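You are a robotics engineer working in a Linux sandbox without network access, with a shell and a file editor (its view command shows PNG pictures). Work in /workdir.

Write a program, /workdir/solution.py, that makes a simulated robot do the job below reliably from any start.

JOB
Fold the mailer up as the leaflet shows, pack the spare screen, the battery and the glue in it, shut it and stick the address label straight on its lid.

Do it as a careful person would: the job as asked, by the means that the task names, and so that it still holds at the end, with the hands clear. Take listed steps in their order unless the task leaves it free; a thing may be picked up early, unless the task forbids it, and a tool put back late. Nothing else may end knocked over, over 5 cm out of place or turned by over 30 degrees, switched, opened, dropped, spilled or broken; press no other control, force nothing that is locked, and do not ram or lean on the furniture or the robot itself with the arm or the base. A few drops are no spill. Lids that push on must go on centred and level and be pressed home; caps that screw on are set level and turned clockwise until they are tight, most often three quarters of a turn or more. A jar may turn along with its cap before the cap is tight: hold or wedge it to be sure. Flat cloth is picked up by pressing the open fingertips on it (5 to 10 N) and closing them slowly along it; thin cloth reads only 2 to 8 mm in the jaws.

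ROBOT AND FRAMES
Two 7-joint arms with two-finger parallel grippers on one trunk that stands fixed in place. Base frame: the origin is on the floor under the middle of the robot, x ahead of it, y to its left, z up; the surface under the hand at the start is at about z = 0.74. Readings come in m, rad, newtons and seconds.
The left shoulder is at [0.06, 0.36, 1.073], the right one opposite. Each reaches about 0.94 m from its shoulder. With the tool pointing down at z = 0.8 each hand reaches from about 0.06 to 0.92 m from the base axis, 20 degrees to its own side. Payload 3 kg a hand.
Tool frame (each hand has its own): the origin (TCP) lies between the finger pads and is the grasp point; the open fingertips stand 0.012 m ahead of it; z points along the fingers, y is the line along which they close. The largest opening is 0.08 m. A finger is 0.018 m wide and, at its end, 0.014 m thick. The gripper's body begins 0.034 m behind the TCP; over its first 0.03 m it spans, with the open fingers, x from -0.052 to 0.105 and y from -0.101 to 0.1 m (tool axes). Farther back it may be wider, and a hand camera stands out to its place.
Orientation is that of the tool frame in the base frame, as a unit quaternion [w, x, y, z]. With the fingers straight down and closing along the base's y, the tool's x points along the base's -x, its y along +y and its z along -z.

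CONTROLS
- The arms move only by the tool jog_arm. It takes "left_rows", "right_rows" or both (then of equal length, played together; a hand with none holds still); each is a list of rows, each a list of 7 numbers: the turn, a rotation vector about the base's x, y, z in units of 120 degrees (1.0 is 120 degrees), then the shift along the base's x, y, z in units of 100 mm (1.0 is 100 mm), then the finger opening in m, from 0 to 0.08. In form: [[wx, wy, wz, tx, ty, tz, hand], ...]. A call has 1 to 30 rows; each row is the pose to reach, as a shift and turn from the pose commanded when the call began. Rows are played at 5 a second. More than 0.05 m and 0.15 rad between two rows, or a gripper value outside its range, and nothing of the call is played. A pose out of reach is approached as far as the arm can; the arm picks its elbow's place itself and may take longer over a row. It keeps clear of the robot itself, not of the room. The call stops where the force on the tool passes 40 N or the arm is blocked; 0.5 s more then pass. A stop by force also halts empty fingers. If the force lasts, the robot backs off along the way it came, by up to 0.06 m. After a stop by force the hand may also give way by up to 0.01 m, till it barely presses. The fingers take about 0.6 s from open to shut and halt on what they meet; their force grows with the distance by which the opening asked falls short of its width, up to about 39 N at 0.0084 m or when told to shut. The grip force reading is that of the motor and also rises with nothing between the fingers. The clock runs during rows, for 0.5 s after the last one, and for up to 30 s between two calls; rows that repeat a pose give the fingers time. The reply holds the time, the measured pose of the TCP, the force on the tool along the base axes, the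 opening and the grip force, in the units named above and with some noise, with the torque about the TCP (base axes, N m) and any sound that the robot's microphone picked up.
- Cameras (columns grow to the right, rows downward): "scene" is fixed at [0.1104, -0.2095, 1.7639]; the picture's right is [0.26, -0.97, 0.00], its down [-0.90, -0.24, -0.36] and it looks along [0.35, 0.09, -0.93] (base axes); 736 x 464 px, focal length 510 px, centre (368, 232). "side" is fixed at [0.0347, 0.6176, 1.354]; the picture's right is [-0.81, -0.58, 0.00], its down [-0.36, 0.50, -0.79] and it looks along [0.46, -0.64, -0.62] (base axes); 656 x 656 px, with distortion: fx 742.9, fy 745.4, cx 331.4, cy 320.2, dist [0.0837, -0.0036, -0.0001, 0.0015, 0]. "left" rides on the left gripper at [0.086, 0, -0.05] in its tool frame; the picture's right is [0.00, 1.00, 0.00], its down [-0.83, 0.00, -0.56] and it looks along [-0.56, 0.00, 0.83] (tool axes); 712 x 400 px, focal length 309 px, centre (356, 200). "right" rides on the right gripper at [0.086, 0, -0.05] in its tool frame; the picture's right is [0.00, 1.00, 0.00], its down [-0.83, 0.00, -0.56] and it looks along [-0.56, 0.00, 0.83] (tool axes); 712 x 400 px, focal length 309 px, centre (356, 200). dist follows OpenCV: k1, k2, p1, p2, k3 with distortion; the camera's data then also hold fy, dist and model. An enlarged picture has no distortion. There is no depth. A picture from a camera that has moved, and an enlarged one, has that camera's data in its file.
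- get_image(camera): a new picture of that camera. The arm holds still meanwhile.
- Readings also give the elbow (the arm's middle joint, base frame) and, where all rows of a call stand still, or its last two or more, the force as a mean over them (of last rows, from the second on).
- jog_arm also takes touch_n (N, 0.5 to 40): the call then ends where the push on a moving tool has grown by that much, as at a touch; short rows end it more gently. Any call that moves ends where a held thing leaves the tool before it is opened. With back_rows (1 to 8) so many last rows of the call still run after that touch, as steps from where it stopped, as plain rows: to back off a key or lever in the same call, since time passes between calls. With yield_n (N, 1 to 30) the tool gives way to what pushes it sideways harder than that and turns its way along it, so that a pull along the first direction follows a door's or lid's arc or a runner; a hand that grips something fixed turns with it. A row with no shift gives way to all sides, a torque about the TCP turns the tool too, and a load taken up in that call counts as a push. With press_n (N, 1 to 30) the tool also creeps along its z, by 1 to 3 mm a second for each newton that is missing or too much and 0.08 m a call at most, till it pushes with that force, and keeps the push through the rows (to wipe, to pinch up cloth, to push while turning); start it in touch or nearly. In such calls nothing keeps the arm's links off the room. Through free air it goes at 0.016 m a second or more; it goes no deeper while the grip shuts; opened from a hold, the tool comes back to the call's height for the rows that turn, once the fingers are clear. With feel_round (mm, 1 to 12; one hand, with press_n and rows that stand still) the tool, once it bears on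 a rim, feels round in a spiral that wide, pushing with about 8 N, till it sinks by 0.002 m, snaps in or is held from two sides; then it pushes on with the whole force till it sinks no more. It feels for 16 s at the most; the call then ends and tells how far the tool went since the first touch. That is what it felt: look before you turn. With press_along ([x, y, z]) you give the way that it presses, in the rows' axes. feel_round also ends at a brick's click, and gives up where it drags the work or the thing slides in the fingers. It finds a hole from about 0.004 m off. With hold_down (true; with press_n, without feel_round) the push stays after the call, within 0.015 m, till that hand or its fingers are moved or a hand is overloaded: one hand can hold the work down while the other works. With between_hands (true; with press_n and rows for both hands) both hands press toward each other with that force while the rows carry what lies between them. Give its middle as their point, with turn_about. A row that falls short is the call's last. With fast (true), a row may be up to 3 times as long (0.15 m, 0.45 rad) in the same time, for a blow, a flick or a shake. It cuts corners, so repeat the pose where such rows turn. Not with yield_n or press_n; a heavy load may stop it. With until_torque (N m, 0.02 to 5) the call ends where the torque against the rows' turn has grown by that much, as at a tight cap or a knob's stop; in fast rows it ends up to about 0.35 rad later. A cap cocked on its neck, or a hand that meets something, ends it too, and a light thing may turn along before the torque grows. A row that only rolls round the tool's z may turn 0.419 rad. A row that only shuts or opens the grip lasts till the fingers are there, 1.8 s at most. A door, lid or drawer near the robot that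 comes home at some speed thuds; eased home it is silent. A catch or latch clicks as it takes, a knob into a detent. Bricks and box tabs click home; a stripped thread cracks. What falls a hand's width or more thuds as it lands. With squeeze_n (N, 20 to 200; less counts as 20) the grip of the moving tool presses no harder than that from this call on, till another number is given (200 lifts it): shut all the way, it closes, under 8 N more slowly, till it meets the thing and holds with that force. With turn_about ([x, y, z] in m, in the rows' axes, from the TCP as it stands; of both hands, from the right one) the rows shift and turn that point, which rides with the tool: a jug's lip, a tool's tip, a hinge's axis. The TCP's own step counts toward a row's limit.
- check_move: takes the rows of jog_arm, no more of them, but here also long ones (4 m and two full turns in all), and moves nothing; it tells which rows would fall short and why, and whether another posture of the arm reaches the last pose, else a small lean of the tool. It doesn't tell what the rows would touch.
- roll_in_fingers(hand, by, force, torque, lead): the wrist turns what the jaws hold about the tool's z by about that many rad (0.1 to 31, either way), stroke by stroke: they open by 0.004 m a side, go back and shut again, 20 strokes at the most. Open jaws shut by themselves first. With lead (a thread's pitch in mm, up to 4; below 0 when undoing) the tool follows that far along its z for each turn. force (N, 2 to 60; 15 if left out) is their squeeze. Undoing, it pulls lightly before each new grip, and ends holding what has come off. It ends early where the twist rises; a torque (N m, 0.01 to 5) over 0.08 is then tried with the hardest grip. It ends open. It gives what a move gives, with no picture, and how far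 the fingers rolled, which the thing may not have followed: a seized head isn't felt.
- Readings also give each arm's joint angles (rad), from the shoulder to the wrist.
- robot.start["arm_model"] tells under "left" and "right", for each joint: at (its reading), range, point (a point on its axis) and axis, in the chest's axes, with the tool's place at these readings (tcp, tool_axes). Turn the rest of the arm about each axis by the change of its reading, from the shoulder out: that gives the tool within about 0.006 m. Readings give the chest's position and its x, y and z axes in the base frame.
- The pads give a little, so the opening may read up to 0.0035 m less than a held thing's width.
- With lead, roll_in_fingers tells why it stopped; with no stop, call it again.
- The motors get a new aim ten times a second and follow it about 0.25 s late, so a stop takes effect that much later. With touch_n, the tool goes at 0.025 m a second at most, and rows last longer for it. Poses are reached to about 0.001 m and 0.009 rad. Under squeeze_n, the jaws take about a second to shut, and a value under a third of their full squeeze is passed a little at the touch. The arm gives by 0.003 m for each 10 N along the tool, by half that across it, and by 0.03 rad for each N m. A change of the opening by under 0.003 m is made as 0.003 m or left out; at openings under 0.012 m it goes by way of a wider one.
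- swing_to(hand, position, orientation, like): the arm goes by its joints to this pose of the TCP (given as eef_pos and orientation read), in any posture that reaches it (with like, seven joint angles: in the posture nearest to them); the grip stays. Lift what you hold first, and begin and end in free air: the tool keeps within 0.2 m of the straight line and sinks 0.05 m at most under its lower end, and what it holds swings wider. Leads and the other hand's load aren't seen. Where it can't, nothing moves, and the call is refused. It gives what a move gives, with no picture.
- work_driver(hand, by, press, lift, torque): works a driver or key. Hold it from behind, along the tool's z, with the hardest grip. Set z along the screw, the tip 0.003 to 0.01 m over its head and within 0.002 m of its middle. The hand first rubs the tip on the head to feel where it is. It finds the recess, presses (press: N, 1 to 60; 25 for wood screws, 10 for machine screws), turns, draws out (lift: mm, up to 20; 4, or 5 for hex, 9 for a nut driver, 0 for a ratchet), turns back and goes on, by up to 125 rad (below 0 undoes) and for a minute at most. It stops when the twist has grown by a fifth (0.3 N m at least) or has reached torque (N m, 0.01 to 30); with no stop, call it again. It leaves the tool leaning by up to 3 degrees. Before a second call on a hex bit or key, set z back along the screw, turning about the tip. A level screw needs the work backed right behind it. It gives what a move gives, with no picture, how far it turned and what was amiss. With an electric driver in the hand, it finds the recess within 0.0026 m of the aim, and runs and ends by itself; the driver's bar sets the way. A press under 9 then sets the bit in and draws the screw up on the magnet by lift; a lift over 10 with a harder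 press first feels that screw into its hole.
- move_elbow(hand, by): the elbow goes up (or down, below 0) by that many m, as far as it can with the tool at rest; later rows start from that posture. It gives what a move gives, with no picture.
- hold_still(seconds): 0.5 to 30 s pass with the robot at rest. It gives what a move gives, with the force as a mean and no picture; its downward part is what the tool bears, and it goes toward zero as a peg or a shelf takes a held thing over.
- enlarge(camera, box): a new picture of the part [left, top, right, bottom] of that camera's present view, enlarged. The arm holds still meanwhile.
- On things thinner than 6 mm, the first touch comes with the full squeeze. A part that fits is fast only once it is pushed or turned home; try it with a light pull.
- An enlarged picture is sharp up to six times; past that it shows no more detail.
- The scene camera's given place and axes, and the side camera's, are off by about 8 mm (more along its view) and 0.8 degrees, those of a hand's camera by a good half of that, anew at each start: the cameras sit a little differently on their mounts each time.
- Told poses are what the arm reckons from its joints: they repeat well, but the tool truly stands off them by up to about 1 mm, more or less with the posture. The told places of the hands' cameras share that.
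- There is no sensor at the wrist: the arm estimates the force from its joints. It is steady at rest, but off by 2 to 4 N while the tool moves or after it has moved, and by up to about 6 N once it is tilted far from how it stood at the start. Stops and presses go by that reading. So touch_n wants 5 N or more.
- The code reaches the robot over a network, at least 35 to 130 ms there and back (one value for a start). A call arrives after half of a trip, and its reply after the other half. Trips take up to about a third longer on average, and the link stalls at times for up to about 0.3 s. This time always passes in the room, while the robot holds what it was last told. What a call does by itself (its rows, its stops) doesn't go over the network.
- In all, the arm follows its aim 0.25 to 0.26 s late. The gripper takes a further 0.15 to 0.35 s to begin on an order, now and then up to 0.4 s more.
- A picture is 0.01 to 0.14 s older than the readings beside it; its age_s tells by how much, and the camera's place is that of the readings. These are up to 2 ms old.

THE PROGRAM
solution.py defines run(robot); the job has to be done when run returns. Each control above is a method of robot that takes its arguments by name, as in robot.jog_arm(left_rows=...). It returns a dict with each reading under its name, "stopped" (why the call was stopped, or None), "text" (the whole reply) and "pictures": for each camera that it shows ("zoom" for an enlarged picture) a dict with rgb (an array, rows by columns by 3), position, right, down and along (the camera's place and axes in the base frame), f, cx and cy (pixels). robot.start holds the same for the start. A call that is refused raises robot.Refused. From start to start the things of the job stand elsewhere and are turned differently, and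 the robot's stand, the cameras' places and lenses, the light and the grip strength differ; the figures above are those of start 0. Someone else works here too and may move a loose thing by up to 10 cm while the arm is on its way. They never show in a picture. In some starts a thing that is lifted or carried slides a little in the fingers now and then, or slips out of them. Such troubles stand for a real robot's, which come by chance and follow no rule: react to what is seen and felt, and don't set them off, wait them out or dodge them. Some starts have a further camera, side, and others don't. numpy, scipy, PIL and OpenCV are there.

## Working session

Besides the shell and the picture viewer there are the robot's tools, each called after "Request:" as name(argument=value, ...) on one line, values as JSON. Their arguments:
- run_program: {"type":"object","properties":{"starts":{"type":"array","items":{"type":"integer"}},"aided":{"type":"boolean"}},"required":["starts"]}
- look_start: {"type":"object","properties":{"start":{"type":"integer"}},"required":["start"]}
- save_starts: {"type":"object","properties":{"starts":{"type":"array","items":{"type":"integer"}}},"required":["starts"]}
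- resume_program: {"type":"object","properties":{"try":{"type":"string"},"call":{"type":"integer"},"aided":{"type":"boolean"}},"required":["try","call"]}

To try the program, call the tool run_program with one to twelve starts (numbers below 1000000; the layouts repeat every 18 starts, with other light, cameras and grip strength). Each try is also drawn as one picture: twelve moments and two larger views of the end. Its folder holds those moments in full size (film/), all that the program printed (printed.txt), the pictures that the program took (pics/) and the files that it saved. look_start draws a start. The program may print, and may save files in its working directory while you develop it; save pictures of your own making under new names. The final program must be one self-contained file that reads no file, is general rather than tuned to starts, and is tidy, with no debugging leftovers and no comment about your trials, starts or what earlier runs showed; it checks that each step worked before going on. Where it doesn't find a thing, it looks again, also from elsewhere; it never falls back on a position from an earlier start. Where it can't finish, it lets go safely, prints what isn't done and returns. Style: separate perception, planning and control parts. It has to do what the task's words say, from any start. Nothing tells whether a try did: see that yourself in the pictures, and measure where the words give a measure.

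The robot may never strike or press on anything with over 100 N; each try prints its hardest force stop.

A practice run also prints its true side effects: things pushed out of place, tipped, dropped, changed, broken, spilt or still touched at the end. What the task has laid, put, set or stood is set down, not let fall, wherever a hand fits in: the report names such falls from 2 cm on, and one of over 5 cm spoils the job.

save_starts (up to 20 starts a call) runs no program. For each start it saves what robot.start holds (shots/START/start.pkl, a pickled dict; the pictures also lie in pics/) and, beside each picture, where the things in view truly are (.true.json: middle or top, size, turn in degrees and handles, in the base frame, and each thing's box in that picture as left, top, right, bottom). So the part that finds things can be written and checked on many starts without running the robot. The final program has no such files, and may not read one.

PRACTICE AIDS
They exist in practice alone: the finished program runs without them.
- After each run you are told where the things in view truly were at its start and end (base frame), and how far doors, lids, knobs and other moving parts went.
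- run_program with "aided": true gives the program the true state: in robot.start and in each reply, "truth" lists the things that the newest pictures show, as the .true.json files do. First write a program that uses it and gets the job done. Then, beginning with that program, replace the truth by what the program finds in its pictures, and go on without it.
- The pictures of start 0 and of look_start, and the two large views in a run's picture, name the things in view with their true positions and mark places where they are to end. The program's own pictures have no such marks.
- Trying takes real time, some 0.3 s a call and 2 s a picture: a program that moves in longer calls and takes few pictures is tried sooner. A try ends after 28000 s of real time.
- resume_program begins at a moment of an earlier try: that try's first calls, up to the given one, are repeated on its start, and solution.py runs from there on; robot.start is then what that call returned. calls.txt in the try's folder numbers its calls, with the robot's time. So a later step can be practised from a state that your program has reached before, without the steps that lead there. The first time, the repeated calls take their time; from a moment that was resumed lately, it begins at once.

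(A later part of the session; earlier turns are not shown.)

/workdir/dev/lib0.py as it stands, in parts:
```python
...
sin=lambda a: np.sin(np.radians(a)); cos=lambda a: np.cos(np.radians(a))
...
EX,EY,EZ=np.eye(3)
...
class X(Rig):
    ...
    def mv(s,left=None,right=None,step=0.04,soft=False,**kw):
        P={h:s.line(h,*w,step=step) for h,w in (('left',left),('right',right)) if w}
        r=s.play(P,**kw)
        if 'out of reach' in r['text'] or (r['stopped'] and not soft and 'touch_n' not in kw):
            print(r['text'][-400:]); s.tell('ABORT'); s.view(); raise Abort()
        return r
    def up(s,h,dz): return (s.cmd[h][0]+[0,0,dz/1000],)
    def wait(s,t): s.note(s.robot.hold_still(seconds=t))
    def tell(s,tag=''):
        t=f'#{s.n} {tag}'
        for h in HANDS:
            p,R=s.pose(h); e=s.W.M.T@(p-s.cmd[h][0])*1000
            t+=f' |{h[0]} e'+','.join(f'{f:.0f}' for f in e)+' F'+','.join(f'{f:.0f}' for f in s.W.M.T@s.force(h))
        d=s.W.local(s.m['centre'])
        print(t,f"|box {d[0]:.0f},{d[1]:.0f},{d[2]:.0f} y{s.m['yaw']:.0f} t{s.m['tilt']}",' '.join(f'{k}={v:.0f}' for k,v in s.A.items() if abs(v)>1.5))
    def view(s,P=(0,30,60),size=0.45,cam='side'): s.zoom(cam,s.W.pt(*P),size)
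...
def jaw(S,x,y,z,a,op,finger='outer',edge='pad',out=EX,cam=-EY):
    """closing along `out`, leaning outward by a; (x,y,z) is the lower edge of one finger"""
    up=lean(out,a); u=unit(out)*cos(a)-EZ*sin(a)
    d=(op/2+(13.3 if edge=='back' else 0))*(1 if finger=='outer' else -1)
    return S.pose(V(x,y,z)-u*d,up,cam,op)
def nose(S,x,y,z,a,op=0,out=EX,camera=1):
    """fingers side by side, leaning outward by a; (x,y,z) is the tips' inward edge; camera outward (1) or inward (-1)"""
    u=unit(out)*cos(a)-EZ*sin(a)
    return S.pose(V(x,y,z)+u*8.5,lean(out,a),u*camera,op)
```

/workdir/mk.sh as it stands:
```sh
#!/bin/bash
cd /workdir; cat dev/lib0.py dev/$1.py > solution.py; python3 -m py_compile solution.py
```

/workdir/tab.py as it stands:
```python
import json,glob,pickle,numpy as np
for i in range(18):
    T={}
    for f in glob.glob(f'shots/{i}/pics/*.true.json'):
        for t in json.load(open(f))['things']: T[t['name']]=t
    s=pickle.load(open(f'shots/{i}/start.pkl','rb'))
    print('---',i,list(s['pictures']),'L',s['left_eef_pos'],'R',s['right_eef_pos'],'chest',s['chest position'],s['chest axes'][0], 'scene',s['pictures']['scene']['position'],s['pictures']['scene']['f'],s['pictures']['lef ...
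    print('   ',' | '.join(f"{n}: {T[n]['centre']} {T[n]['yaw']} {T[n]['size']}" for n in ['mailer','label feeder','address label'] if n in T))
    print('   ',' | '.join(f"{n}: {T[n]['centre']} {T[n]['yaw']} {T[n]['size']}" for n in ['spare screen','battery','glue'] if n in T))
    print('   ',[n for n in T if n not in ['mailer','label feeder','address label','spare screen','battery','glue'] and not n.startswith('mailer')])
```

```bash
cd /workdir; cat dev/x3.py; echo ------; cat dev/x4.py; echo ------; cat dev/x5.py; echo -----; cat dev/e16.py; python3 tab.py
```

```text
def tip(t,k=0.45): return (88.4+64.7*cos(t)+7*cos((1+k)*t)+63*cos((1+2*k)*t), 1.5+64.7*sin(t)+7*sin((1+k)*t)+63*sin((1+2*k)*t))
def main(robot):
    g=X(robot,14); W=g.W; L,R=W.side(-1),W.side(1); Y=-10
    def both(f,**k): g.mv(left=f(L),right=f(R),**k)
    both(lambda S:[jaw(S,235,Y,120,2.5,80),jaw(S,231,Y,8,2.5,80)])
    both(lambda S:[jaw(S,229,Y,0.5,2.5,80),jaw(S,218,Y,0.5,2.5,80)],step=0.003); g.tell('preload')
    arc=lambda S,t,pre: jaw(S,156.5+(66.5-pre)*cos(t),Y,0.5+(66.5-pre)*sin(t),2.5,80)
    for ts in ((3,7,11),(16,21),(26,31),(36,41),(46,51)):
        both(lambda S:[arc(S,t,5.5) for t in ts]); g.tell(ts)
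    both(lambda S:[arc(S,45,0),arc(S,35,-3),arc(S,20,-5),arc(S,5,-7),arc(S,0,-7)],step=0.02); g.tell('released')
    both(lambda S:[jaw(S,220,Y,0.6,2.5,80)],step=0.003); g.tell('again')
    for ts in ((6,9,12),(16,20),(25,30),(35,38)):
        def f(S):
            o=[]
            for t in ts:
                x,z=tip(t); o.append(jaw(S,x-2,Y,z-12,2.5,80))
            return o
        both(f); g.tell(ts)
    g.view()
    both(lambda S:[jaw(S,215,Y,65,2.5,80),jaw(S,235,Y,65,2.5,80),jaw(S,250,Y,110,2.5,80)],step=0.02); g.tell('released')
------
def main(robot):
    g=X(robot,14); W=g.W; L,R=W.side(-1),W.side(1); Y=-10
    def both(f,**k): g.mv(left=f(L),right=f(R),**k)
    E=lambda S,x,z,a,op: jaw(S,x,Y,z,a,op,'inner','back')
    both(lambda S:[E(S,250,110,10,0)])
    both(lambda S:[E(S,235,50,19,0),E(S,225,12,19,0)]); g.tell('ready')
    for pts in (((205,20,19,0),(190,40,19,0)),((170,58,19,0),(150,72,19,0)),((125,85,25,10),(100,95,35,25)),((75,97,42,40),(55,95,45,46))):
        both(lambda S:[E(S,*q) for q in pts],step=0.012); g.tell(pts[-1])
    g.view()
    P=lambda S,x,z,a,op: jaw(S,x,Y,z,a,op)
    both(lambda S:[P(S,91,48,42,46)],step=0.012); g.tell('two point')
    g.mv(left=[P(L,93,50,55,50)],step=0.012); g.tell('left back')
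    for q in ((91,38,32,42),(90.5,30,20,38),(90.5,26,10,30),(90.5,25,0,22),(90.5,25,0,14),(90.5,25,0,8),(90.5,21,0,8),(90.5,18,0,8),(90.5,15,0,8)):
        g.mv(right=[P(R,*q)],step=0.008); g.tell(q); print('   op',g.last['right_opening'])
    g.view()
    g.mv(right=[P(R,100,25,0,30),P(R,100,120,0,30)]); g.tell('released'); g.view()
------
def main(robot):
    g=X(robot,14); W=g.W; L,R=W.side(-1),W.side(1)
    def both(f,**k): g.mv(left=f(L),right=f(R),**k)
    for Y,k in ((76,'be'),(-76,'fe')):
        both(lambda S:[nose(S,142,Y,90,0),nose(S,138,Y,8,0)])
        both(lambda S:[nose(S,136,Y,0.4,0),nose(S,126,Y,0.4,0)],step=0.003); g.tell('preload')
        arc=lambda S,t,pre: nose(S,85+(45-pre)*cos(t),Y,0.4+(45-pre)*sin(t),0)
        for ts in ((3,7,12),(18,24),(30,36),(42,48)):
            both(lambda S:[arc(S,t,4) for t in ts]); g.tell(ts)
        both(lambda S:[arc(S,42,0),arc(S,30,-4),arc(S,15,-6),arc(S,1,-6)],step=0.02); g.tell('released')
        for x,z in ((120,3),(105,12),(90,22),(78,24),(68,22),(60,19),(55,15)):
            both(lambda S:[nose(S,x,Y,z,0)],step=0.008); g.tell((x,z))
            if x<80 and max(abs(g.force(h)).max() for h in HANDS)>9: break
        g.wait(12)
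        both(lambda S:[nose(S,85,Y,35,0),nose(S,125,Y,50,0),nose(S,135,Y,90,0)],step=0.02); g.tell('released')
-----
def run(robot):
    g=Rig(robot); g.cams=pickle.load(open('/workdir/shots/8/start.pkl','rb'))['pictures']
    def locate():
        nonlocal c,M,ex,ey,ez
        m=truth(g.last)['mailer']; c=np.array(m['centre']); c[2]=0.74; M=rz(np.radians(m['yaw'])); ex,ey,ez=M.T
    c=M=ex=ey=ez=None; locate()
    W=lambda x,y,z: c+M@np.array([x,y,z])/1000
    F=lambda: truth(g.last)['mailer front wall']['now']
    X=25; h='right'
    def ori(psi):   # lean toward +y by psi
        t=np.radians(psi); z=-np.sin(t)*ey-np.cos(t)*ez; u=np.cos(t)*ey-np.sin(t)*ez
        return frame(z,x=-ex),z,u
    def pad(y,zz,psi,side=-1,op=0.08):  # lower pad edge of the finger on side
        R,z,u=ori(psi); return (W(X,y,zz)-0.012*z-side*op/2*u,R,op)
    def grip(th,op,r=52,dz=0):
        R,z,u=ori(th-90); return (W(X,-49,1.5+dz)-r/1000*z,R,op)
    for k in HANDS: g.go(k,(g.cmd[k][0]+[0,0,0.06],)); g.sync(k)
    t=np.radians(35); RL=frame(-np.sin(t)*ey-np.cos(t)*ez,x=-ey); hh=12*np.cos(t)+9*np.sin(t)+3
    g.play({'left':g.line('left',(W(X,260,120),RL,0),(W(X,260,hh+8),)),'right':g.line('right',pad(-135,60,-3),pad(-122,8,-3))})
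    g.go('left',(W(X,260,hh-5),),step=0.004); g.show('hold')
    def arc(th,r):
        t=np.radians(th)
        if th<85: y=-49-64*np.cos(t)-1.5*np.sin(t)+3; z=1.5+64*np.sin(t)-1.5*np.cos(t)-10
        else: y=-49-r*np.cos(t)-1.5*np.sin(t)+3; z=1.5+r*np.sin(t)-1.5*np.cos(t)
        return pad(y,z,np.degrees(np.arcsin((z-4)/94)))
    for goal,wait in ((46,0),(46,15),(70,0),(90,0),(90,15),(110,0),(130,0),(130,0),(130,15),(150,0)):
        t0=F(); out=[arc(a,54) for a in np.arange(t0-4,goal,7)]+[arc(goal,54)]
        g.go(h,*out,step=0.02); g.show(f'goal {goal} wait {wait}')
        if wait: g.note(robot.hold_still(seconds=wait))
        back=[arc(a,54) for a in np.arange(goal-7,max(goal*0.45-10,15),-7)]
        g.go(h,*back); g.show('   released')
    g.note(robot.hold_still(seconds=20)); g.show('20 s')
--- 0 ['scene', 'right', 'left', 'side'] L [0.4812, 0.0633, 1.0219] R [0.5578, -0.3124, 0.9875] chest [0.0, 0.0001, 1.073] [1.0, 0.0004, 0.0] scene [ 0.1104 -0.2095  1.7639] 510.3 309.0 (400, 712, 3)
    mailer: [0.383, -0.259, 0.741] -79.0 [0.176, 0.098, 0.003] | label feeder: [0.598, -0.463, 0.777] -72.0 [0.12, 0.118, 0.075] | address label: [0.559, -0.475, 0.815] -72.0 [0.06, 0.085, 0.0]
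    spare screen: [0.617, 0.084, 0.748] 152.0 [0.132, 0.058, 0.016] | battery: [0.368, 0.312, 0.748] -76.0 [0.085, 0.048, 0.016] | glue: [0.512, 0.228, 0.749] -170.0 [0.115, 0.024, 0.018]
    []
--- 1 ['scene', 'right', 'left', 'side'] L [0.5147, 0.1907, 1.0012] R [0.4969, -0.2514, 1.0454] chest [0.0001, -0.0, 1.0731] [1.0, 0.0004, 0.0] scene [ 0.3881 -0.148   1.8269] 532.3 309.0 (400, 712, 3)
    mailer: [0.484, -0.069, 0.741] -106.0 [0.176, 0.098, 0.003] | address label: [0.508, -0.504, 0.815] -70.0 [0.06, 0.085, 0.0]
    spare screen: [0.687, 0.115, 0.748] 41.0 [0.132, 0.058, 0.016] | battery: [0.476, 0.242, 0.748] 47.0 [0.085, 0.048, 0.016] | glue: [0.771, 0.228, 0.749] 178.0 [0.115, 0.024, 0.018]
    []
--- 2 ['scene', 'right', 'left', 'side'] L [0.5557, 0.2773, 1.0778] R [0.5342, -0.2332, 0.9872] chest [-0.0001, 0.0001, 1.073] [1.0, 0.0004, 0.0] scene [ 0.3757 -0.2141  1.8037] 351.5 309.0 (400, 712, 3)
    mailer: [0.545, -0.087, 0.741] -106.0 [0.176, 0.098, 0.003] | label feeder: [0.587, -0.379, 0.777] -57.0 [0.12, 0.118, 0.075] | address label: [0.553, -0.402, 0.815] -57.0 [0.06, 0.085, 0.0]
    spare screen: [0.489, 0.268, 0.748] -91.0 [0.132, 0.058, 0.016] | battery: [0.759, 0.155, 0.748] 168.0 [0.085, 0.048, 0.016] | glue: [0.662, 0.393, 0.749] 37.0 [0.115, 0.024, 0.018]
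    []
--- 3 ['scene', 'right', 'left', 'side'] L [0.4786, 0.2096, 1.0833] R [0.5185, -0.1907, 1.06] chest [-0.0, -0.0, 1.0729] [1.0, 0.0, 0.0] scene [0.6664 0.1662 2.1847] 554.1 309.0 (400, 712, 3)
    mailer: [0.685, -0.036, 0.741] 130.0 [0.176, 0.098, 0.003] | address label: [0.53, -0.467, 0.815] -95.0 [0.06, 0.085, 0.0]
    spare screen: [0.485, 0.183, 0.748] 38.0 [0.132, 0.058, 0.016] | battery: [0.709, 0.174, 0.748] -41.0 [0.085, 0.048, 0.016] | glue: [0.554, 0.331, 0.749] -89.0 [0.115, 0.024, 0.018]
    []
--- 4 ['scene', 'right', 'left', 'side'] L [0.5405, 0.2285, 1.0271] R [0.4888, -0.1599, 0.9825] chest [-0.0001, -0.0, 1.0729] [1.0, 0.0004, 0.0] scene [0.333  0.0218 1.8047] 349.2 309.0 (400, 712, 3)
    mailer: [0.56, -0.055, 0.741] -9.0 [0.176, 0.098, 0.003] | address label: [0.508, -0.436, 0.815] -61.0 [0.06, 0.085, 0.0]
    spare screen: [0.46, 0.245, 0.748] 136.0 [0.132, 0.058, 0.016] | battery: [0.589, 0.327, 0.748] 67.0 [0.085, 0.048, 0.016] | glue: [0.672, 0.209, 0.749] -19.0 [0.115, 0.024, 0.018]
    []
--- 5 ['scene', 'right', 'left', 'side'] L [0.6303, 0.2239, 0.986] R [0.6121, -0.2695, 1.0372] chest [0.0002, 0.0001, 1.073] [1.0, 0.0, 0.0] scene [ 0.2293 -0.073   1.7784] 484.2 309.0 (400, 712, 3)
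    mailer: [0.67, -0.112, 0.741] 68.0 [0.176, 0.098, 0.003] | label feeder: [0.616, -0.401, 0.777] -112.0 [0.12, 0.118, 0.075] | address label: [0.578, -0.385, 0.815] -112.0 [0.06, 0.085, 0.0]
    spare screen: [0.399, 0.184, 0.748] -177.0 [0.132, 0.058, 0.016] | battery: [0.572, 0.224, 0.748] 61.0 [0.085, 0.048, 0.016] | glue: [0.724, 0.252, 0.749] 98.0 [0.115, 0.024, 0.018]
    []
--- 6 ['scene', 'right', 'left', 'side'] L [0.6372, 0.1807, 1.079] R [0.58, -0.2338, 1.0114] chest [-0.0, -0.0, 1.073] [1.0, 0.0004, 0.0] scene [0.2119 0.1187 2.0989] 637.4 309.0 (400, 712, 3)
    mailer: [0.531, -0.107, 0.741] -126.0 [0.176, 0.098, 0.003] | address label: [0.657, -0.429, 0.815] -108.0 [0.06, 0.085, 0.0]
    spare screen: [0.491, 0.115, 0.748] -160.0 [0.132, 0.058, 0.016] | battery: [0.584, 0.305, 0.748] 9.0 [0.085, 0.048, 0.016] | glue: [0.658, 0.202, 0.749] 57.0 [0.115, 0.024, 0.018]
    []
--- 7 ['scene', 'right', 'left', 'side'] L [0.5772, 0.1275, 1.0638] R [0.4534, -0.2588, 1.034] chest [0.0, 0.0, 1.0728] [1.0, 0.0, 0.0] scene [0.4665 0.0984 2.1626] 585.7 309.0 (400, 712, 3)
    mailer: [0.464, -0.197, 0.741] -74.0 [0.176, 0.098, 0.003] | address label: [0.627, -0.396, 0.815] -88.0 [0.06, 0.085, 0.0]
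    spare screen: [0.684, 0.207, 0.748] 54.0 [0.132, 0.058, 0.016] | battery: [0.449, 0.296, 0.748] -163.0 [0.085, 0.048, 0.016] | glue: [0.647, 0.075, 0.749] -172.0 [0.115, 0.024, 0.018]
    []
--- 8 ['scene', 'right', 'left', 'side'] L [0.5903, 0.2476, 0.9776] R [0.4968, -0.2462, 1.0293] chest [0.0, 0.0001, 1.073] [1.0, 0.0004, 0.0] scene [0.2327 0.1679 1.7728] 383.3 309.0 (400, 712, 3)
    mailer: [0.467, -0.15, 0.741] -29.0 [0.176, 0.098, 0.003] | label feeder: [0.442, -0.459, 0.777] -104.0 [0.12, 0.118, 0.075] | address label: [0.402, -0.449, 0.815] -104.0 [0.06, 0.085, 0.0]
    spare screen: [0.279, 0.196, 0.748] 94.0 [0.132, 0.058, 0.016] | battery: [0.417, 0.206, 0.748] 31.0 [0.085, 0.048, 0.016] | glue: [0.527, 0.197, 0.749] -110.0 [0.115, 0.024, 0.018]
    ['sealed ampelvo carton']
--- 9 ['scene', 'right', 'left', 'side'] L [0.5823, 0.3214, 1.0653] R [0.5328, -0.1139, 1.0117] chest [0.0002, 0.0, 1.0729] [1.0, 0.0004, 0.0] scene [0.5559 0.1385 1.8211] 369.3 309.0 (400, 712, 3)
    mailer: [0.473, -0.015, 0.741] 127.0 [0.176, 0.098, 0.003] | address label: [0.606, -0.382, 0.815] -84.0 [0.06, 0.085, 0.0]
    spare screen: [0.601, 0.174, 0.748] -12.0 [0.132, 0.058, 0.016] | battery: [0.47, 0.315, 0.748] 137.0 [0.085, 0.048, 0.016] | glue: [0.648, 0.372, 0.749] -92.0 [0.115, 0.024, 0.018]
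    []
--- 10 ['scene', 'right', 'left', 'side'] L [0.4739, 0.3387, 0.9954] R [0.6723, -0.1327, 1.055] chest [-0.0001, 0.0, 1.0729] [1.0, 0.0, 0.0] scene [0.1867 0.2081 1.8314] 484.9 309.0 (400, 712, 3)
    mailer: [0.455, 0.001, 0.741] -151.0 [0.176, 0.098, 0.003] | address label: [0.389, -0.336, 0.815] -65.0 [0.06, 0.085, 0.0]
    spare screen: [0.39, 0.249, 0.748] -26.0 [0.132, 0.058, 0.016] | battery: [0.448, 0.439, 0.748] 153.0 [0.085, 0.048, 0.016] | glue: [0.692, 0.268, 0.749] -177.0 [0.115, 0.024, 0.018]
    []
--- 11 ['scene', 'right', 'left', 'side'] L [0.5219, 0.4511, 1.0695] R [0.5005, -0.116, 1.0035] chest [0.0002, 0.0001, 1.073] [1.0, 0.0004, 0.0] scene [ 0.1112 -0.1893  2.1411] 637.4 309.0 (400, 712, 3)
    mailer: [0.534, 0.073, 0.741] -117.0 [0.176, 0.098, 0.003] | address label: [0.608, -0.403, 0.815] -68.0 [0.06, 0.085, 0.0]
    spare screen: [0.478, 0.383, 0.748] -152.0 [0.132, 0.058, 0.016] | battery: [0.749, 0.369, 0.748] -127.0 [0.085, 0.048, 0.016] | glue: [0.65, 0.398, 0.749] -78.0 [0.115, 0.024, 0.018]
    []
--- 12 ['scene', 'right', 'left', 'side'] L [0.5971, 0.2356, 0.993] R [0.5208, -0.2393, 1.0448] chest [0.0001, 0.0, 1.0732] [1.0, 0.0, 0.0] scene [ 0.3069 -0.0565  1.7979] 449.0 309.0 (400, 712, 3)
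    mailer: [0.465, -0.097, 0.741] -114.0 [0.176, 0.098, 0.003] | address label: [0.615, -0.414, 0.815] -86.0 [0.06, 0.085, 0.0]
    spare screen: [0.432, 0.197, 0.748] 148.0 [0.132, 0.058, 0.016] | battery: [0.435, 0.334, 0.748] 138.0 [0.085, 0.048, 0.016] | glue: [0.598, 0.205, 0.749] 23.0 [0.115, 0.024, 0.018]
    []
--- 13 ['scene', 'right', 'left', 'side'] L [0.5481, 0.4039, 0.9939] R [0.5047, -0.1313, 0.9778] chest [-0.0001, 0.0002, 1.073] [1.0, 0.0, 0.0] scene [0.108  0.1563 2.1388] 637.4 309.0 (400, 712, 3)
    mailer: [0.496, 0.03, 0.741] 63.0 [0.176, 0.098, 0.003] | label feeder: [0.547, -0.347, 0.777] -72.0 [0.12, 0.118, 0.075] | address label: [0.508, -0.359, 0.815] -72.0 [0.06, 0.085, 0.0]
    spare screen: [0.421, 0.281, 0.748] -41.0 [0.132, 0.058, 0.016] | battery: [0.619, 0.418, 0.748] -108.0 [0.085, 0.048, 0.016] | glue: [0.695, 0.252, 0.749] -63.0 [0.115, 0.024, 0.018]
    []
--- 14 ['scene', 'right', 'left', 'side'] L [0.482, 0.44, 1.0421] R [0.6518, -0.1186, 1.0624] chest [-0.0002, 0.0, 1.073] [1.0, 0.0, 0.0] scene [ 0.3992 -0.1107  1.8484] 566.2 309.0 (400, 712, 3)
    mailer: [0.449, 0.106, 0.741] -86.0 [0.176, 0.098, 0.003] | label feeder: [0.628, -0.32, 0.777] -82.0 [0.12, 0.118, 0.075] | address label: [0.588, -0.326, 0.815] -82.0 [0.06, 0.085, 0.0]
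    spare screen: [0.583, 0.398, 0.748] -55.0 [0.132, 0.058, 0.016] | battery: [0.48, 0.523, 0.748] -6.0 [0.085, 0.048, 0.016] | glue: [0.7, 0.265, 0.749] -145.0 [0.115, 0.024, 0.018]
    []
--- 15 ['scene', 'right', 'left', 'side'] L [0.5335, 0.3215, 1.0371] R [0.5152, -0.1559, 1.0191] chest [0.0001, -0.0, 1.073] [1.0, 0.0, 0.0] scene [0.283  0.3383 2.1762] 555.1 309.0 (400, 712, 3)
    mailer: [0.611, 0.008, 0.741] 71.0 [0.176, 0.098, 0.003] | label feeder: [0.625, -0.33, 0.777] -112.0 [0.12, 0.118, 0.075] | address label: [0.587, -0.315, 0.815] -112.0 [0.06, 0.085, 0.0]
    spare screen: [0.547, 0.543, 0.748] -43.0 [0.132, 0.058, 0.016] | battery: [0.782, 0.215, 0.748] -11.0 [0.085, 0.048, 0.016] | glue: [0.699, 0.396, 0.749] -160.0 [0.115, 0.024, 0.018]
    []
--- 16 ['scene', 'right', 'left', 'side'] L [0.5077, 0.1785, 1.0409] R [0.6103, -0.2867, 0.9935] chest [0.0001, 0.0001, 1.073] [1.0, 0.0, 0.0] scene [ 0.2871 -0.2582  1.7542] 582.8 309.0 (400, 712, 3)
    mailer: [0.447, -0.078, 0.741] -98.0 [0.176, 0.098, 0.003] | label feeder: [0.545, -0.416, 0.777] -121.0 [0.12, 0.118, 0.075] | address label: [0.511, -0.395, 0.815] -121.0 [0.06, 0.085, 0.0]
    spare screen: [0.584, 0.296, 0.748] 4.0 [0.132, 0.058, 0.016] | battery: [0.446, 0.33, 0.748] 143.0 [0.085, 0.048, 0.016] | glue: [0.721, 0.075, 0.749] 79.0 [0.115, 0.024, 0.018]
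    []
--- 17 ['scene', 'right', 'left', 'side'] L [0.5907, 0.3559, 0.9836] R [0.494, -0.184, 0.9825] chest [0.0001, -0.0001, 1.0731] [1.0, 0.0004, 0.0] scene [0.3651 0.0496 1.789 ] 390.6 309.0 (400, 712, 3)
    mailer: [0.612, -0.018, 0.741] 143.0 [0.176, 0.098, 0.003] | address label: [0.722, -0.404, 0.815] -76.0 [0.06, 0.085, 0.0]
    spare screen: [0.541, 0.242, 0.748] -32.0 [0.132, 0.058, 0.016] | battery: [0.493, 0.343, 0.748] -179.0 [0.085, 0.048, 0.016] | glue: [0.694, 0.16, 0.749] 12.0 [0.115, 0.024, 0.018]
    []
```

View /workdir/start0/pics/000_scene.png

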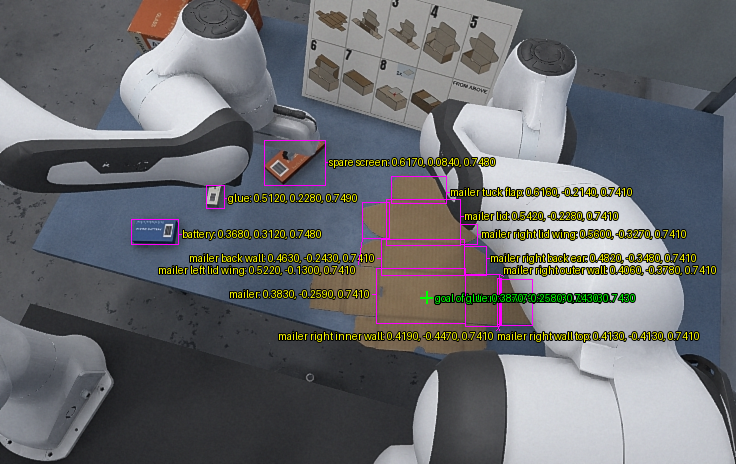

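```bash
cd /workdir; ls pics; ls runs | tail -20; ls shots/14 shots/14/pics; cat shots/14/pics/*side*.true.json | head -120
```

```text
m.png
m2.png
rect.png
scene_a.png
scene_b.png
019_start8
020_start8
021_start8
022_start8
023_start8
024_start8
025_start8
026_start8
027_start8
028_start8
029_start8
030_start14
031_start14
032_start14
033_start14
034_start14
035_start14
036_start14
037_start14
038_start14
shots/14:
pics
start.pkl

shots/14/pics:
000_left.json
000_left.png
000_left.true.json
000_right.json
000_right.png
000_right.true.json
000_scene.json
000_scene.png
000_scene.true.json
000_side.json
000_side.png
000_side.true.json
{"time_s": 0.0, "things": [{"name": "mailer", "centre": [0.449, 0.106, 0.741], "size": [0.176, 0.098, 0.003], "yaw": -86.0, "tilt": 0, "foot_top_z": [0.74, 0.743], "box": [244, 269, 327, 358]}, {"name": "spare screen", "centre": [0.583, 0.398, 0.748], "size": [0.132, 0.058, 0.016], "yaw": -55.0, "tilt": 0, "foot_top_z": [0.74, 0.756], "box": [305, 168, 376, 216]}, {"name": "mailer inside", "top": [0.453, 0.106, 0.743], "size": [0.132, 0.071], "yaw": -86.0}, {"name": "battery", "centre": [0.48, 0.523, 0.748], "size": [0.085, 0.048, 0.016], "yaw": -6.0, "tilt": 0, "foot_top_z": [0.74, 0.756], "box": [256, 149, 300, 170]}, {"name": "glue", "centre": [0.7, 0.265, 0.749], "size": [0.115, 0.024, 0.018], "yaw": -145.0, "tilt": 0, "foot_top_z": [0.74, 0.758], "box": [389, 208, 445, 250]}, {"name": "address label", "centre": [0.588, -0.326, 0.815], "size": [0.06, 0.085, 0.0], "yaw": -82.0, "tilt": 0, "foot_top_z": [0.814, 0.816], "box": [403, 494, 501, 568]}, {"name": "mailer left inner wall", "centre": [0.435, 0.297, 0.741], "handles": [[0.433, 0.321, 0.741]], "moves": "turns", "axis": [1.0, 0.07, 0.0], "pivot": [0.437, 0.265, 0.741], "now": -0.0,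 "shut_open": [90.0, 0.0], "box": [238, 220, 294, 250]}, {"name": "label feeder", "centre": [0.628, -0.32, 0.777], "size": [0.12, 0.118, 0.075], "yaw": -82.0, "tilt": 0, "foot_top_z": [0.74, 0.815], "box": [416, 462, 564, 618]}, {"name": "mailer right lid wing", "centre": [0.616, 0.017, 0.741], "handles": [[0.627, -0.007, 0.741]], "moves": "turns", "axis": [-1.0, -0.07, 0.0], "pivot": [0.614, 0.04, 0.741], "now": 0.0, "shut_open": [90.0, 0.0], "box": [369, 324, 423, 357]}, {"name": "mailer left wall top", "centre": [0.437, 0.262, 0.741], "moves": "turns", "axis": [1.0, 0.07, 0.0], "pivot": [0.437, 0.258, 0.741], "now": -0.0, "shut_open": [90.0, 0.0], "box": [241, 243, 295, 252]}, {"name": "mailer right back ear", "centre": [0.536, 0.005, 0.741], "handles": [[0.534, -0.01, 0.741]], "moves": "turns", "axis": [-1.0, -0.07, 0.0], "pivot": [0.537, 0.027, 0.741], "now": 0.0, "shut_open": [90.0, 0.0], "box": [328, 337, 370, 367]}, {"name": "mailer left outer wall", "centre": [0.44, 0.226, 0.741], "moves": "turns", "axis": [1.0, 0.07, 0.0], "pivot": [0.442, 0.194, 0.741], "now": -0.0, "shut_open": [90.0, 0.0], "box": [239, 244, 304, 278]}, {"name": "mailer right inner wall", "centre": [0.463, -0.086, 0.741], "handles": [[0.464, -0.11, 0.741]], "moves": "turns", "axis": [-1.0, -0.07, 0.0], "pivot": [0.46, -0.054, 0.741], "now": -0.0, "shut_open": [90.0, 0.0], "box": [271, 383, 344, 431]}, {"name": "mailer left back ear", "centre": [0.521, 0.217, 0.741], "handles": [[0.516, 0.233, 0.741]], "moves": "turns", "axis": [1.0, 0.07, 0.0], "pivot": [0.524, 0.196, 0.741], "now": 0.0, "shut_open": [90.0, 0.0], "box": [301, 249, 341, 270]}, {"name": "mailer right wall top", "centre": [0.46, -0.051, 0.741], "moves": "turns", "axis": [-1.0, -0.07, 0.0], "pivot": [0.46, -0.047, 0.741], "now":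 -0.0, "shut_open": [90.0, 0.0], "box": [270, 379, 335, 395]}, {"name": "mailer right outer wall", "centre": [0.457, -0.015, 0.741], "moves": "turns", "axis": [-1.0, -0.07, 0.0], "pivot": [0.455, 0.017, 0.741], "now": -0.0, "shut_open": [90.0, 0.0], "box": [261, 345, 338, 392]}]}
```

View /workdir/pics/rect.png

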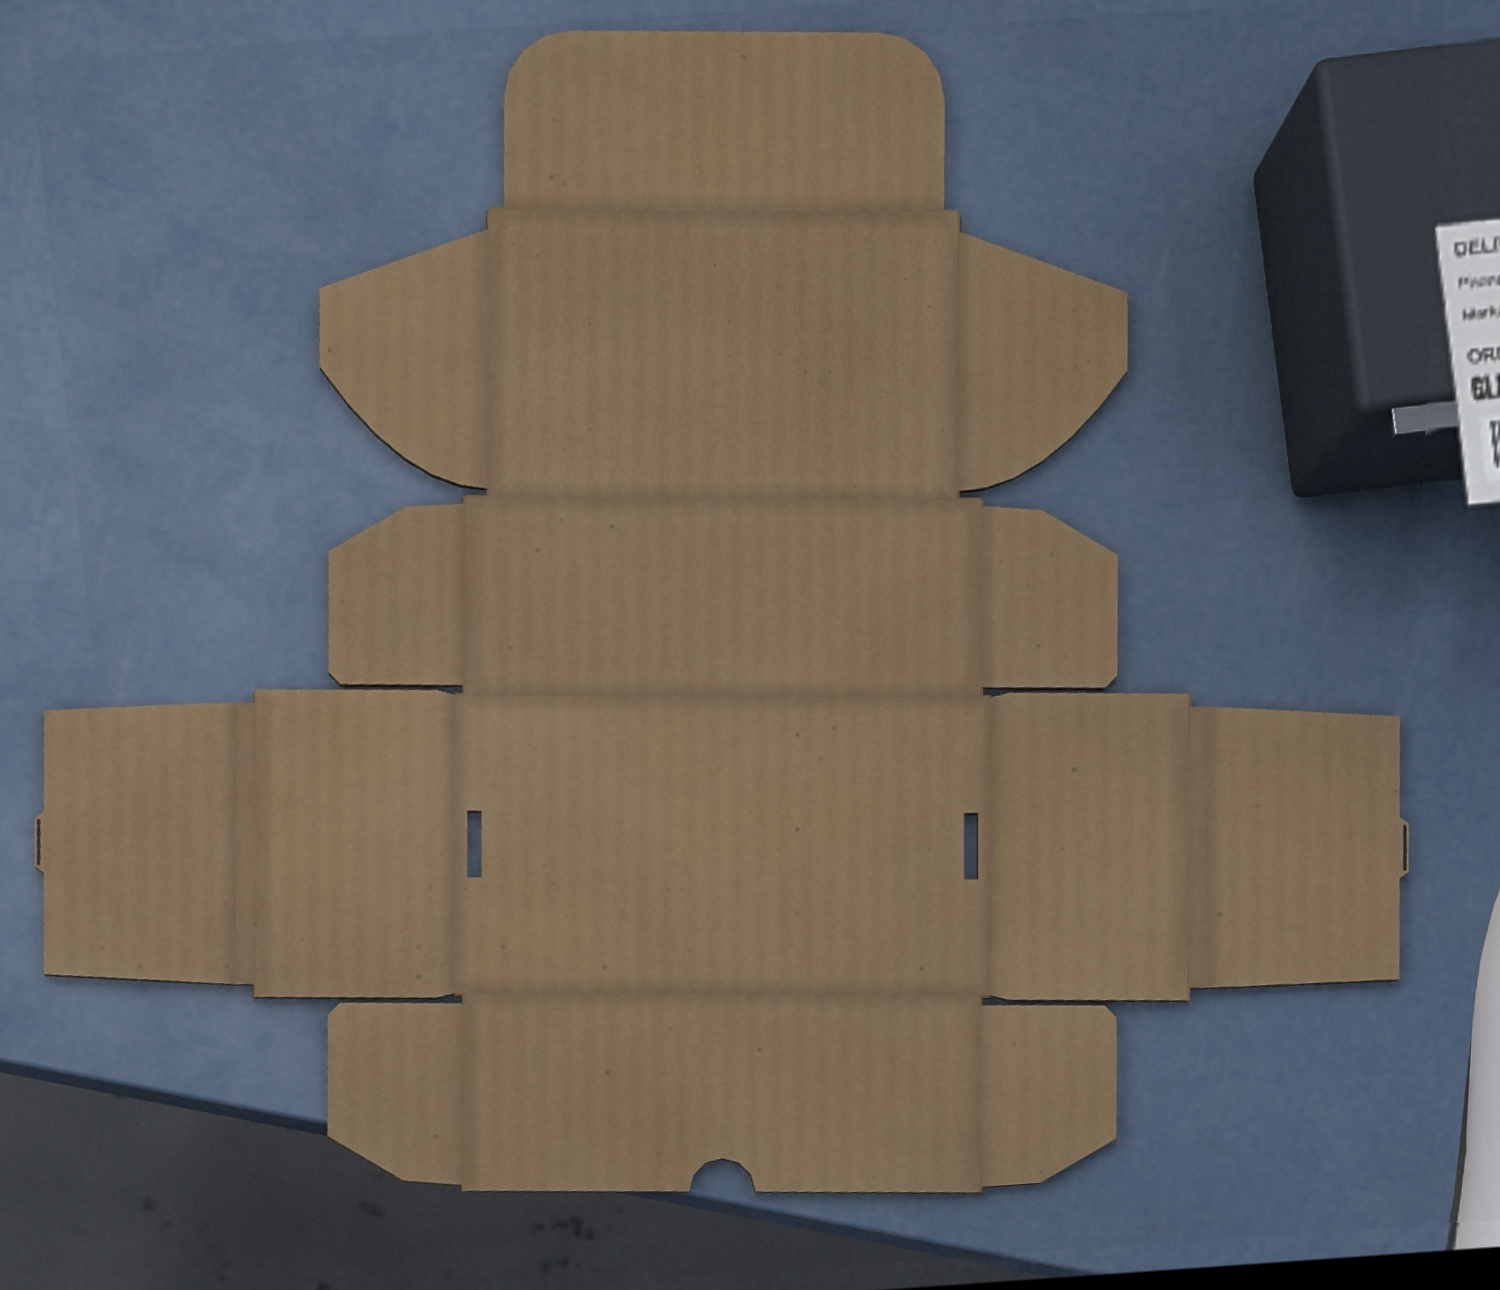

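```bash
cd /workdir; for r in runs/00*; do echo $r $(ls $r/pics 2>/dev/null | tr '\n' ' '); done | cut -c1-250; cat mont.py; cat geo.py; cat rect.py
```

```text
runs/002_start13 000_left.json 000_left.png 000_right.json 000_right.png 000_scene.json 000_scene.png 000_side.json 000_side.png 001_zoom.json 001_zoom.png 002_zoom.json 002_zoom.png 003_zoom.json 003_zoom.png 004_zoom.json 004_zoom.png 007_side.json
runs/003_start0 000_left.json 000_left.png 000_right.json 000_right.png 000_scene.json 000_scene.png 000_side.json 000_side.png 002_zoom.json 002_zoom.png 003_zoom.json 003_zoom.png 004_zoom.json 004_zoom.png 005_zoom.json 005_zoom.png 006_zoom.json 
runs/004_start1 000_left.json 000_left.png 000_right.json 000_right.png 000_scene.json 000_scene.png 000_side.json 000_side.png 015_zoom.json 015_zoom.png 022_zoom.json 022_zoom.png
runs/005_start1 000_left.json 000_left.png 000_right.json 000_right.png 000_scene.json 000_scene.png 000_side.json 000_side.png 017_zoom.json 017_zoom.png
runs/006_start1 000_left.json 000_left.png 000_right.json 000_right.png 000_scene.json 000_scene.png 000_side.json 000_side.png 018_zoom.json 018_zoom.png 020_zoom.json 020_zoom.png
runs/007_start1 000_left.json 000_left.png 000_right.json 000_right.png 000_scene.json 000_scene.png 000_side.json 000_side.png 043_zoom.json 043_zoom.png
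runs/008_start1 000_left.json 000_left.png 000_right.json 000_right.png 000_scene.json 000_scene.png 000_side.json 000_side.png 044_zoom.json 044_zoom.png
runs/009_start1 000_left.json 000_left.png 000_right.json 000_right.png 000_scene.json 000_scene.png 000_side.json 000_side.png 031_zoom.json 031_zoom.png
import sys,glob
from PIL import Image,ImageDraw
# mont.py out cols width files...
out,cols,w=sys.argv[1],int(sys.argv[2]),int(sys.argv[3]); fs=sys.argv[4:]
ims=[Image.open(f).convert('RGB') for f in fs]
ims=[im.resize((w,int(im.height*w/im.width)),Image.LANCZOS) for im in ims]
rows=[ims[i:i+cols] for i in range(0,len(ims),cols)]
M=Image.new('RGB',(w*cols,sum(max(i.height for i in r) for r in rows)));y=0;k=0
for r in rows:
    for j,im in enumerate(r):
        ImageDraw.Draw(im).text((3,3),fs[k].split('/')[-1][:-4],fill=(255,255,0));k+=1
        M.paste(im,(j*w,y))
    y+=max(i.height for i in r)
M.save(out)
import json,glob,numpy as np,collections
D=collections.defaultdict(list)
for i in range(18):
    T={}
    for f in glob.glob(f'shots/{i}/pics/*.true.json'):
        for t in json.load(open(f))['things']: T[t['name']]=t
    m=T['mailer'];a=np.radians(m['yaw']);R=np.array([[np.cos(a),-np.sin(a)],[np.sin(a),np.cos(a)]]);c=np.array(m['centre'][:2])
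    for n,t in T.items():
        if n.startswith('mailer') and 'pivot' in t:
            D[n].append(np.r_[R.T@(np.array(t['pivot'][:2])-c),R.T@(np.array(t['centre'][:2])-c),R.T@(np.array(t['handles'][0][:2])-c) if 'handles' in t else [0,0]])
for n in sorted(D): print(n,len(D[n]),np.round(np.mean(D[n],0)*1000,1),np.round(np.std(D[n],0)*1000,1))
import json,numpy as np,cv2
R='runs/003_start0/pics/'
a=np.radians(-79);M=np.array([[np.cos(a),-np.sin(a),0],[np.sin(a),np.cos(a),0],[0,0,1]]);c=np.array([0.383,-0.259,0.743])
s=3.0
xs=np.arange(-250,250,1/s);ys=np.arange(290,-140,-1/s)
X,Y=np.meshgrid(xs,ys);P=np.stack([X,Y,0*X],-1)/1000@M.T+c
out=None
for k in range(2,7):
    cam=json.load(open(R+f'{k:03d}_zoom.json'));im=cv2.imread(R+f'{k:03d}_zoom.png')
    d=P-cam['position'];z=d@cam['along'];u=cam['cx']+cam['f']*(d@cam['right'])/z-.5;v=cam['cy']+cam['f']*(d@cam['down'])/z-.5
    w=cv2.remap(im,u.astype('f4'),v.astype('f4'),cv2.INTER_LINEAR)
    ok=(u>2)&(u<733)&(v>2)&(v<461)
    if out is None: out=w
    else: out[ok]=w[ok]
cv2.imwrite('pics/rect.png',out)
m=((out[...,2].astype(int)-out[...,0])>15).astype('u1')
cs,h=cv2.findContours(m,cv2.RETR_CCOMP,cv2.CHAIN_APPROX_NONE)
for C in cs:
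    if cv2.contourArea(C)>300:
        A=cv2.approxPolyDP(C,1.8,True)[:,0]
        Q=np.c_[xs[A[:,0]],ys[A[:,1]]]
        print(cv2.contourArea(C)/s/s,[tuple(map(float,np.round(q,1))) for q in Q])
```

```bash
cd /workdir; python3 mont.py pics/m.png 2 800 runs/002_start13/pics/00[1-4]_zoom.png
```

```text
(no output)
```

View /workdir/pics/m.png

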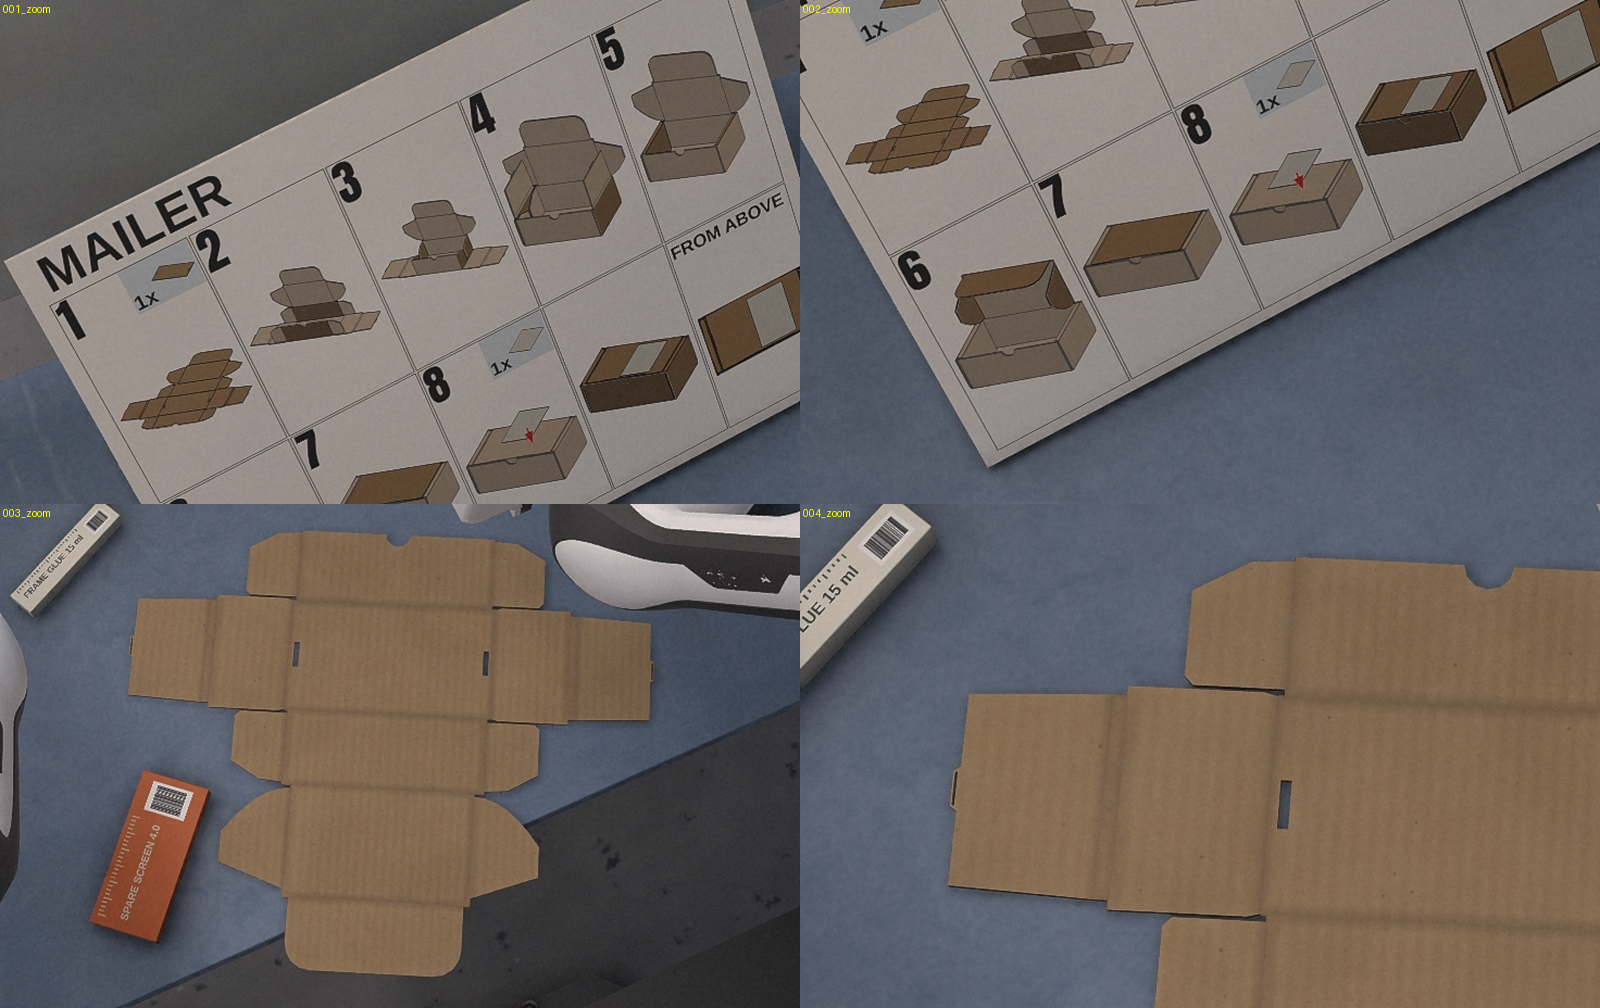

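```bash
cd /workdir; cat > dev/y1.py <<'EOF'
def main(robot):
    g=X(robot,14); W=g.W; X0=25
    Fr=lambda y,z,a=2.5,op=80: jaw(W,X0,y,z,a,op,out=-EY,cam=EX)
    Tu=lambda y,z,a=2.5,op=80,x=X0: jaw(W,x,y,z,a,op,out=EY,cam=-EX)
    g.mv(left=[g.up('left',60)],right=[g.up('right',60)])
    g.mv(right=[Fr(-125,130,20)]); g.mv(left=[Tu(280,130,15)])
    g.mv(left=[Tu(275,8)],right=[Fr(-121,8)]); g.tell('ready')
    g.mv(left=[Tu(272,0.5),Tu(260,0.5)],right=[Fr(-117.5,0.5),Fr(-105.5,0.5)],step=0.003); g.tell('preload')
    af=lambda t,pre: Fr(-49-(64-pre)*cos(t),0.5+(64-pre)*sin(t))
    at=lambda t,pre: Tu(208.5+(59-pre)*cos(t),0.5+(59-pre)*sin(t))
    for ts in ((3,7,11),(16,21),(26,31),(36,41)):
        g.mv(left=[at(t,7.5) for t in ts],right=[af(t,7.5) for t in ts]); g.tell(ts)
    back=((36,2),(28,-3),(18,-6),(8,-8),(2,-8))
    g.mv(left=[at(*q) for q in back],right=[af(*q) for q in back],step=0.02); g.tell('released')
    g.view((0,70,40),0.55)
    # holder on the lid, front wall by straddle
    g.mv(left=[Tu(280,60),nose(W,X0,175,60,20,50,out=EY,camera=1)])
    g.mv(left=[nose(W,X0,175,12,20,50,out=EY)]); g.mv(left=[nose(W,X0,175,3+17*sin(20)-5,20,50,out=EY)],step=0.004); g.tell('hold')
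    def arc(th,r=54):
        if th<85: y=-49-64*cos(th)-1.5*sin(th)+3; z=max(1.0,1.5+64*sin(th)-1.5*cos(th)-10)
        else: y=-49-r*cos(th)-1.5*sin(th)+3; z=1.5+r*sin(th)-1.5*cos(th)
        return Fr(y,z,-np.degrees(np.arcsin((z-4)/94)))
    t0=g.A['F']
    for a,b in ((t0-4,50),(50,90),(90,120),(120,139)):
        g.mv(right=[arc(t) for t in np.arange(a,b,7)]+[arc(b)],step=0.02); g.tell(b)
    g.wait(15)
    g.mv(right=[arc(t) for t in np.arange(132,68,-7)]); g.tell('released')
    g.mv(right=[g.up('right',60)],left=[g.up('left',60)]); g.tell('done'); g.view((0,70,40),0.55)
EOF
./mk.sh y1
```

```text
(no output)
```

Request:
resume_program(try="030_start14", call=12, aided=true)

```text
start 14: the program ran to its end; ended at 42 s after 17 calls; force stops 0; side effects: order mailer lid is still touched; picture: runs/039_start14/film.png
truly, at the start (base frame, m): mailer middle [0.449, 0.106, 0.741], turned -86.0 degrees; spare screen middle [0.583, 0.398, 0.748], turned -55.0 degrees; mailer inside top [0.453, 0.106, 0.743], turned -86.0 degrees; battery middle [0.48, 0.523, 0.748], turned -6.0 degrees; glue middle [0.7, 0.265, 0.749], turned -145.0 degrees; address label middle [0.588, -0.326, 0.815], turned -82.0 degrees; mailer left inner wall middle [0.435, 0.297, 0.741], turned to -0.0 degrees (shut 90.0, open 0.0); label feeder middle [0.628, -0.32, 0.777], turned -82.0 degrees; mailer right lid wing middle [0.616, 0.017, 0.741], turned to 0.0 degrees (shut 90.0, open 0.0); mailer left wall top middle [0.437, 0.262, 0.741], turned to -0.0 degrees (shut 90.0, open 0.0); mailer right back ear middle [0.536, 0.005, 0.741], turned to 0.0 degrees (shut 90.0, open 0.0); mailer left outer wall middle [0.44, 0.226, 0.741], turned to -0.0 degrees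 (shut 90.0, open 0.0); mailer right inner wall middle [0.463, -0.086, 0.741], turned to -0.0 degrees (shut 90.0, open 0.0); mailer left back ear middle [0.521, 0.217, 0.741], turned to 0.0 degrees (shut 90.0, open 0.0); mailer right wall top middle [0.46, -0.051, 0.741], turned to -0.0 degrees (shut 90.0, open 0.0); mailer right outer wall middle [0.457, -0.015, 0.741], turned to -0.0 degrees (shut 90.0, open 0.0)
truly, at the end (base frame, m): mailer middle [0.46, 0.072, 0.742], turned -86.0 degrees; spare screen middle [0.583, 0.398, 0.748], turned -55.0 degrees; mailer inside top [0.464, 0.072, 0.743], turned -86.0 degrees; battery middle [0.48, 0.523, 0.748], turned -6.0 degrees; glue middle [0.7, 0.265, 0.749], turned -145.0 degrees; address label middle [0.588, -0.326, 0.815], turned -82.0 degrees; mailer lid middle [0.621, 0.083, 0.741], turned to -0.0 degrees (shut 90.0, open 0.0); mailer front wall middle [0.379, 0.066, 0.742], turned to 0.7 degrees (shut 90.0, open 0.0); mailer tuck flap middle [0.696, 0.088, 0.749], turned to 15.3 degrees (shut 90.0, open 0.0); mailer right lid wing middle [0.628, -0.017, 0.742], turned to 0.1 degrees (shut 90.0, open 0.0); mailer right front ear middle [0.388, -0.04, 0.742], turned to 0.2 degrees (shut 90.0, open 0.0); mailer back wall middle [0.541, 0.078, 0.741], turned to -0.0 degrees (shut 90.0, open 0.0); mailer right outer wall middle [0.469, -0.049, 0.742], turned to 0.0 degrees (shut 90.0, open 0.0); mailer left lid wing middle [0.613, 0.184, 0.742], turned to 0.1 degrees (shut 90.0, open 0.0); mailer right back ear middle [0.547, -0.029, 0.742], turned to 0.2 degrees (shut 90.0, open 0.0); mailer left front ear middle [0.373, 0.172, 0.742], turned to 0.0 degrees (shut 90.0, open 0.0)
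truly, parts that move: mailer left inner wall turns from 90 (shut) to 0 (open) degrees: -0 at the start, -0 to -0 on the way, -0 at the end; mailer right lid wing turns from 90 (shut) to 0 (open) degrees: 0 at the start, 0 to 0.1 on the way, 0.1 at the end; mailer left wall top turns from 90 (shut) to 0 (open) degrees: -0 at the start, -0 to -0 on the way, 0 at the end; mailer right back ear turns from 90 (shut) to 0 (open) degrees: 0 at the start, 0 to 0.2 on the way, 0.2 at the end; mailer left outer wall turns from 90 (shut) to 0 (open) degrees: -0 at the start, -0 to -0 on the way, 0 at the end; mailer right inner wall turns from 90 (shut) to 0 (open) degrees: -0 at the start, -0 to -0 on the way, -0 at the end; mailer left back ear turns from 90 (shut) to 0 (open) degrees: 0 at the start, 0 to 0.2 on the way, 0.2 at the end; mailer right wall top turns from 90 (shut) to 0 (open) degrees: -0 at the start, -0 to -0 on the way, -0 at the end
```

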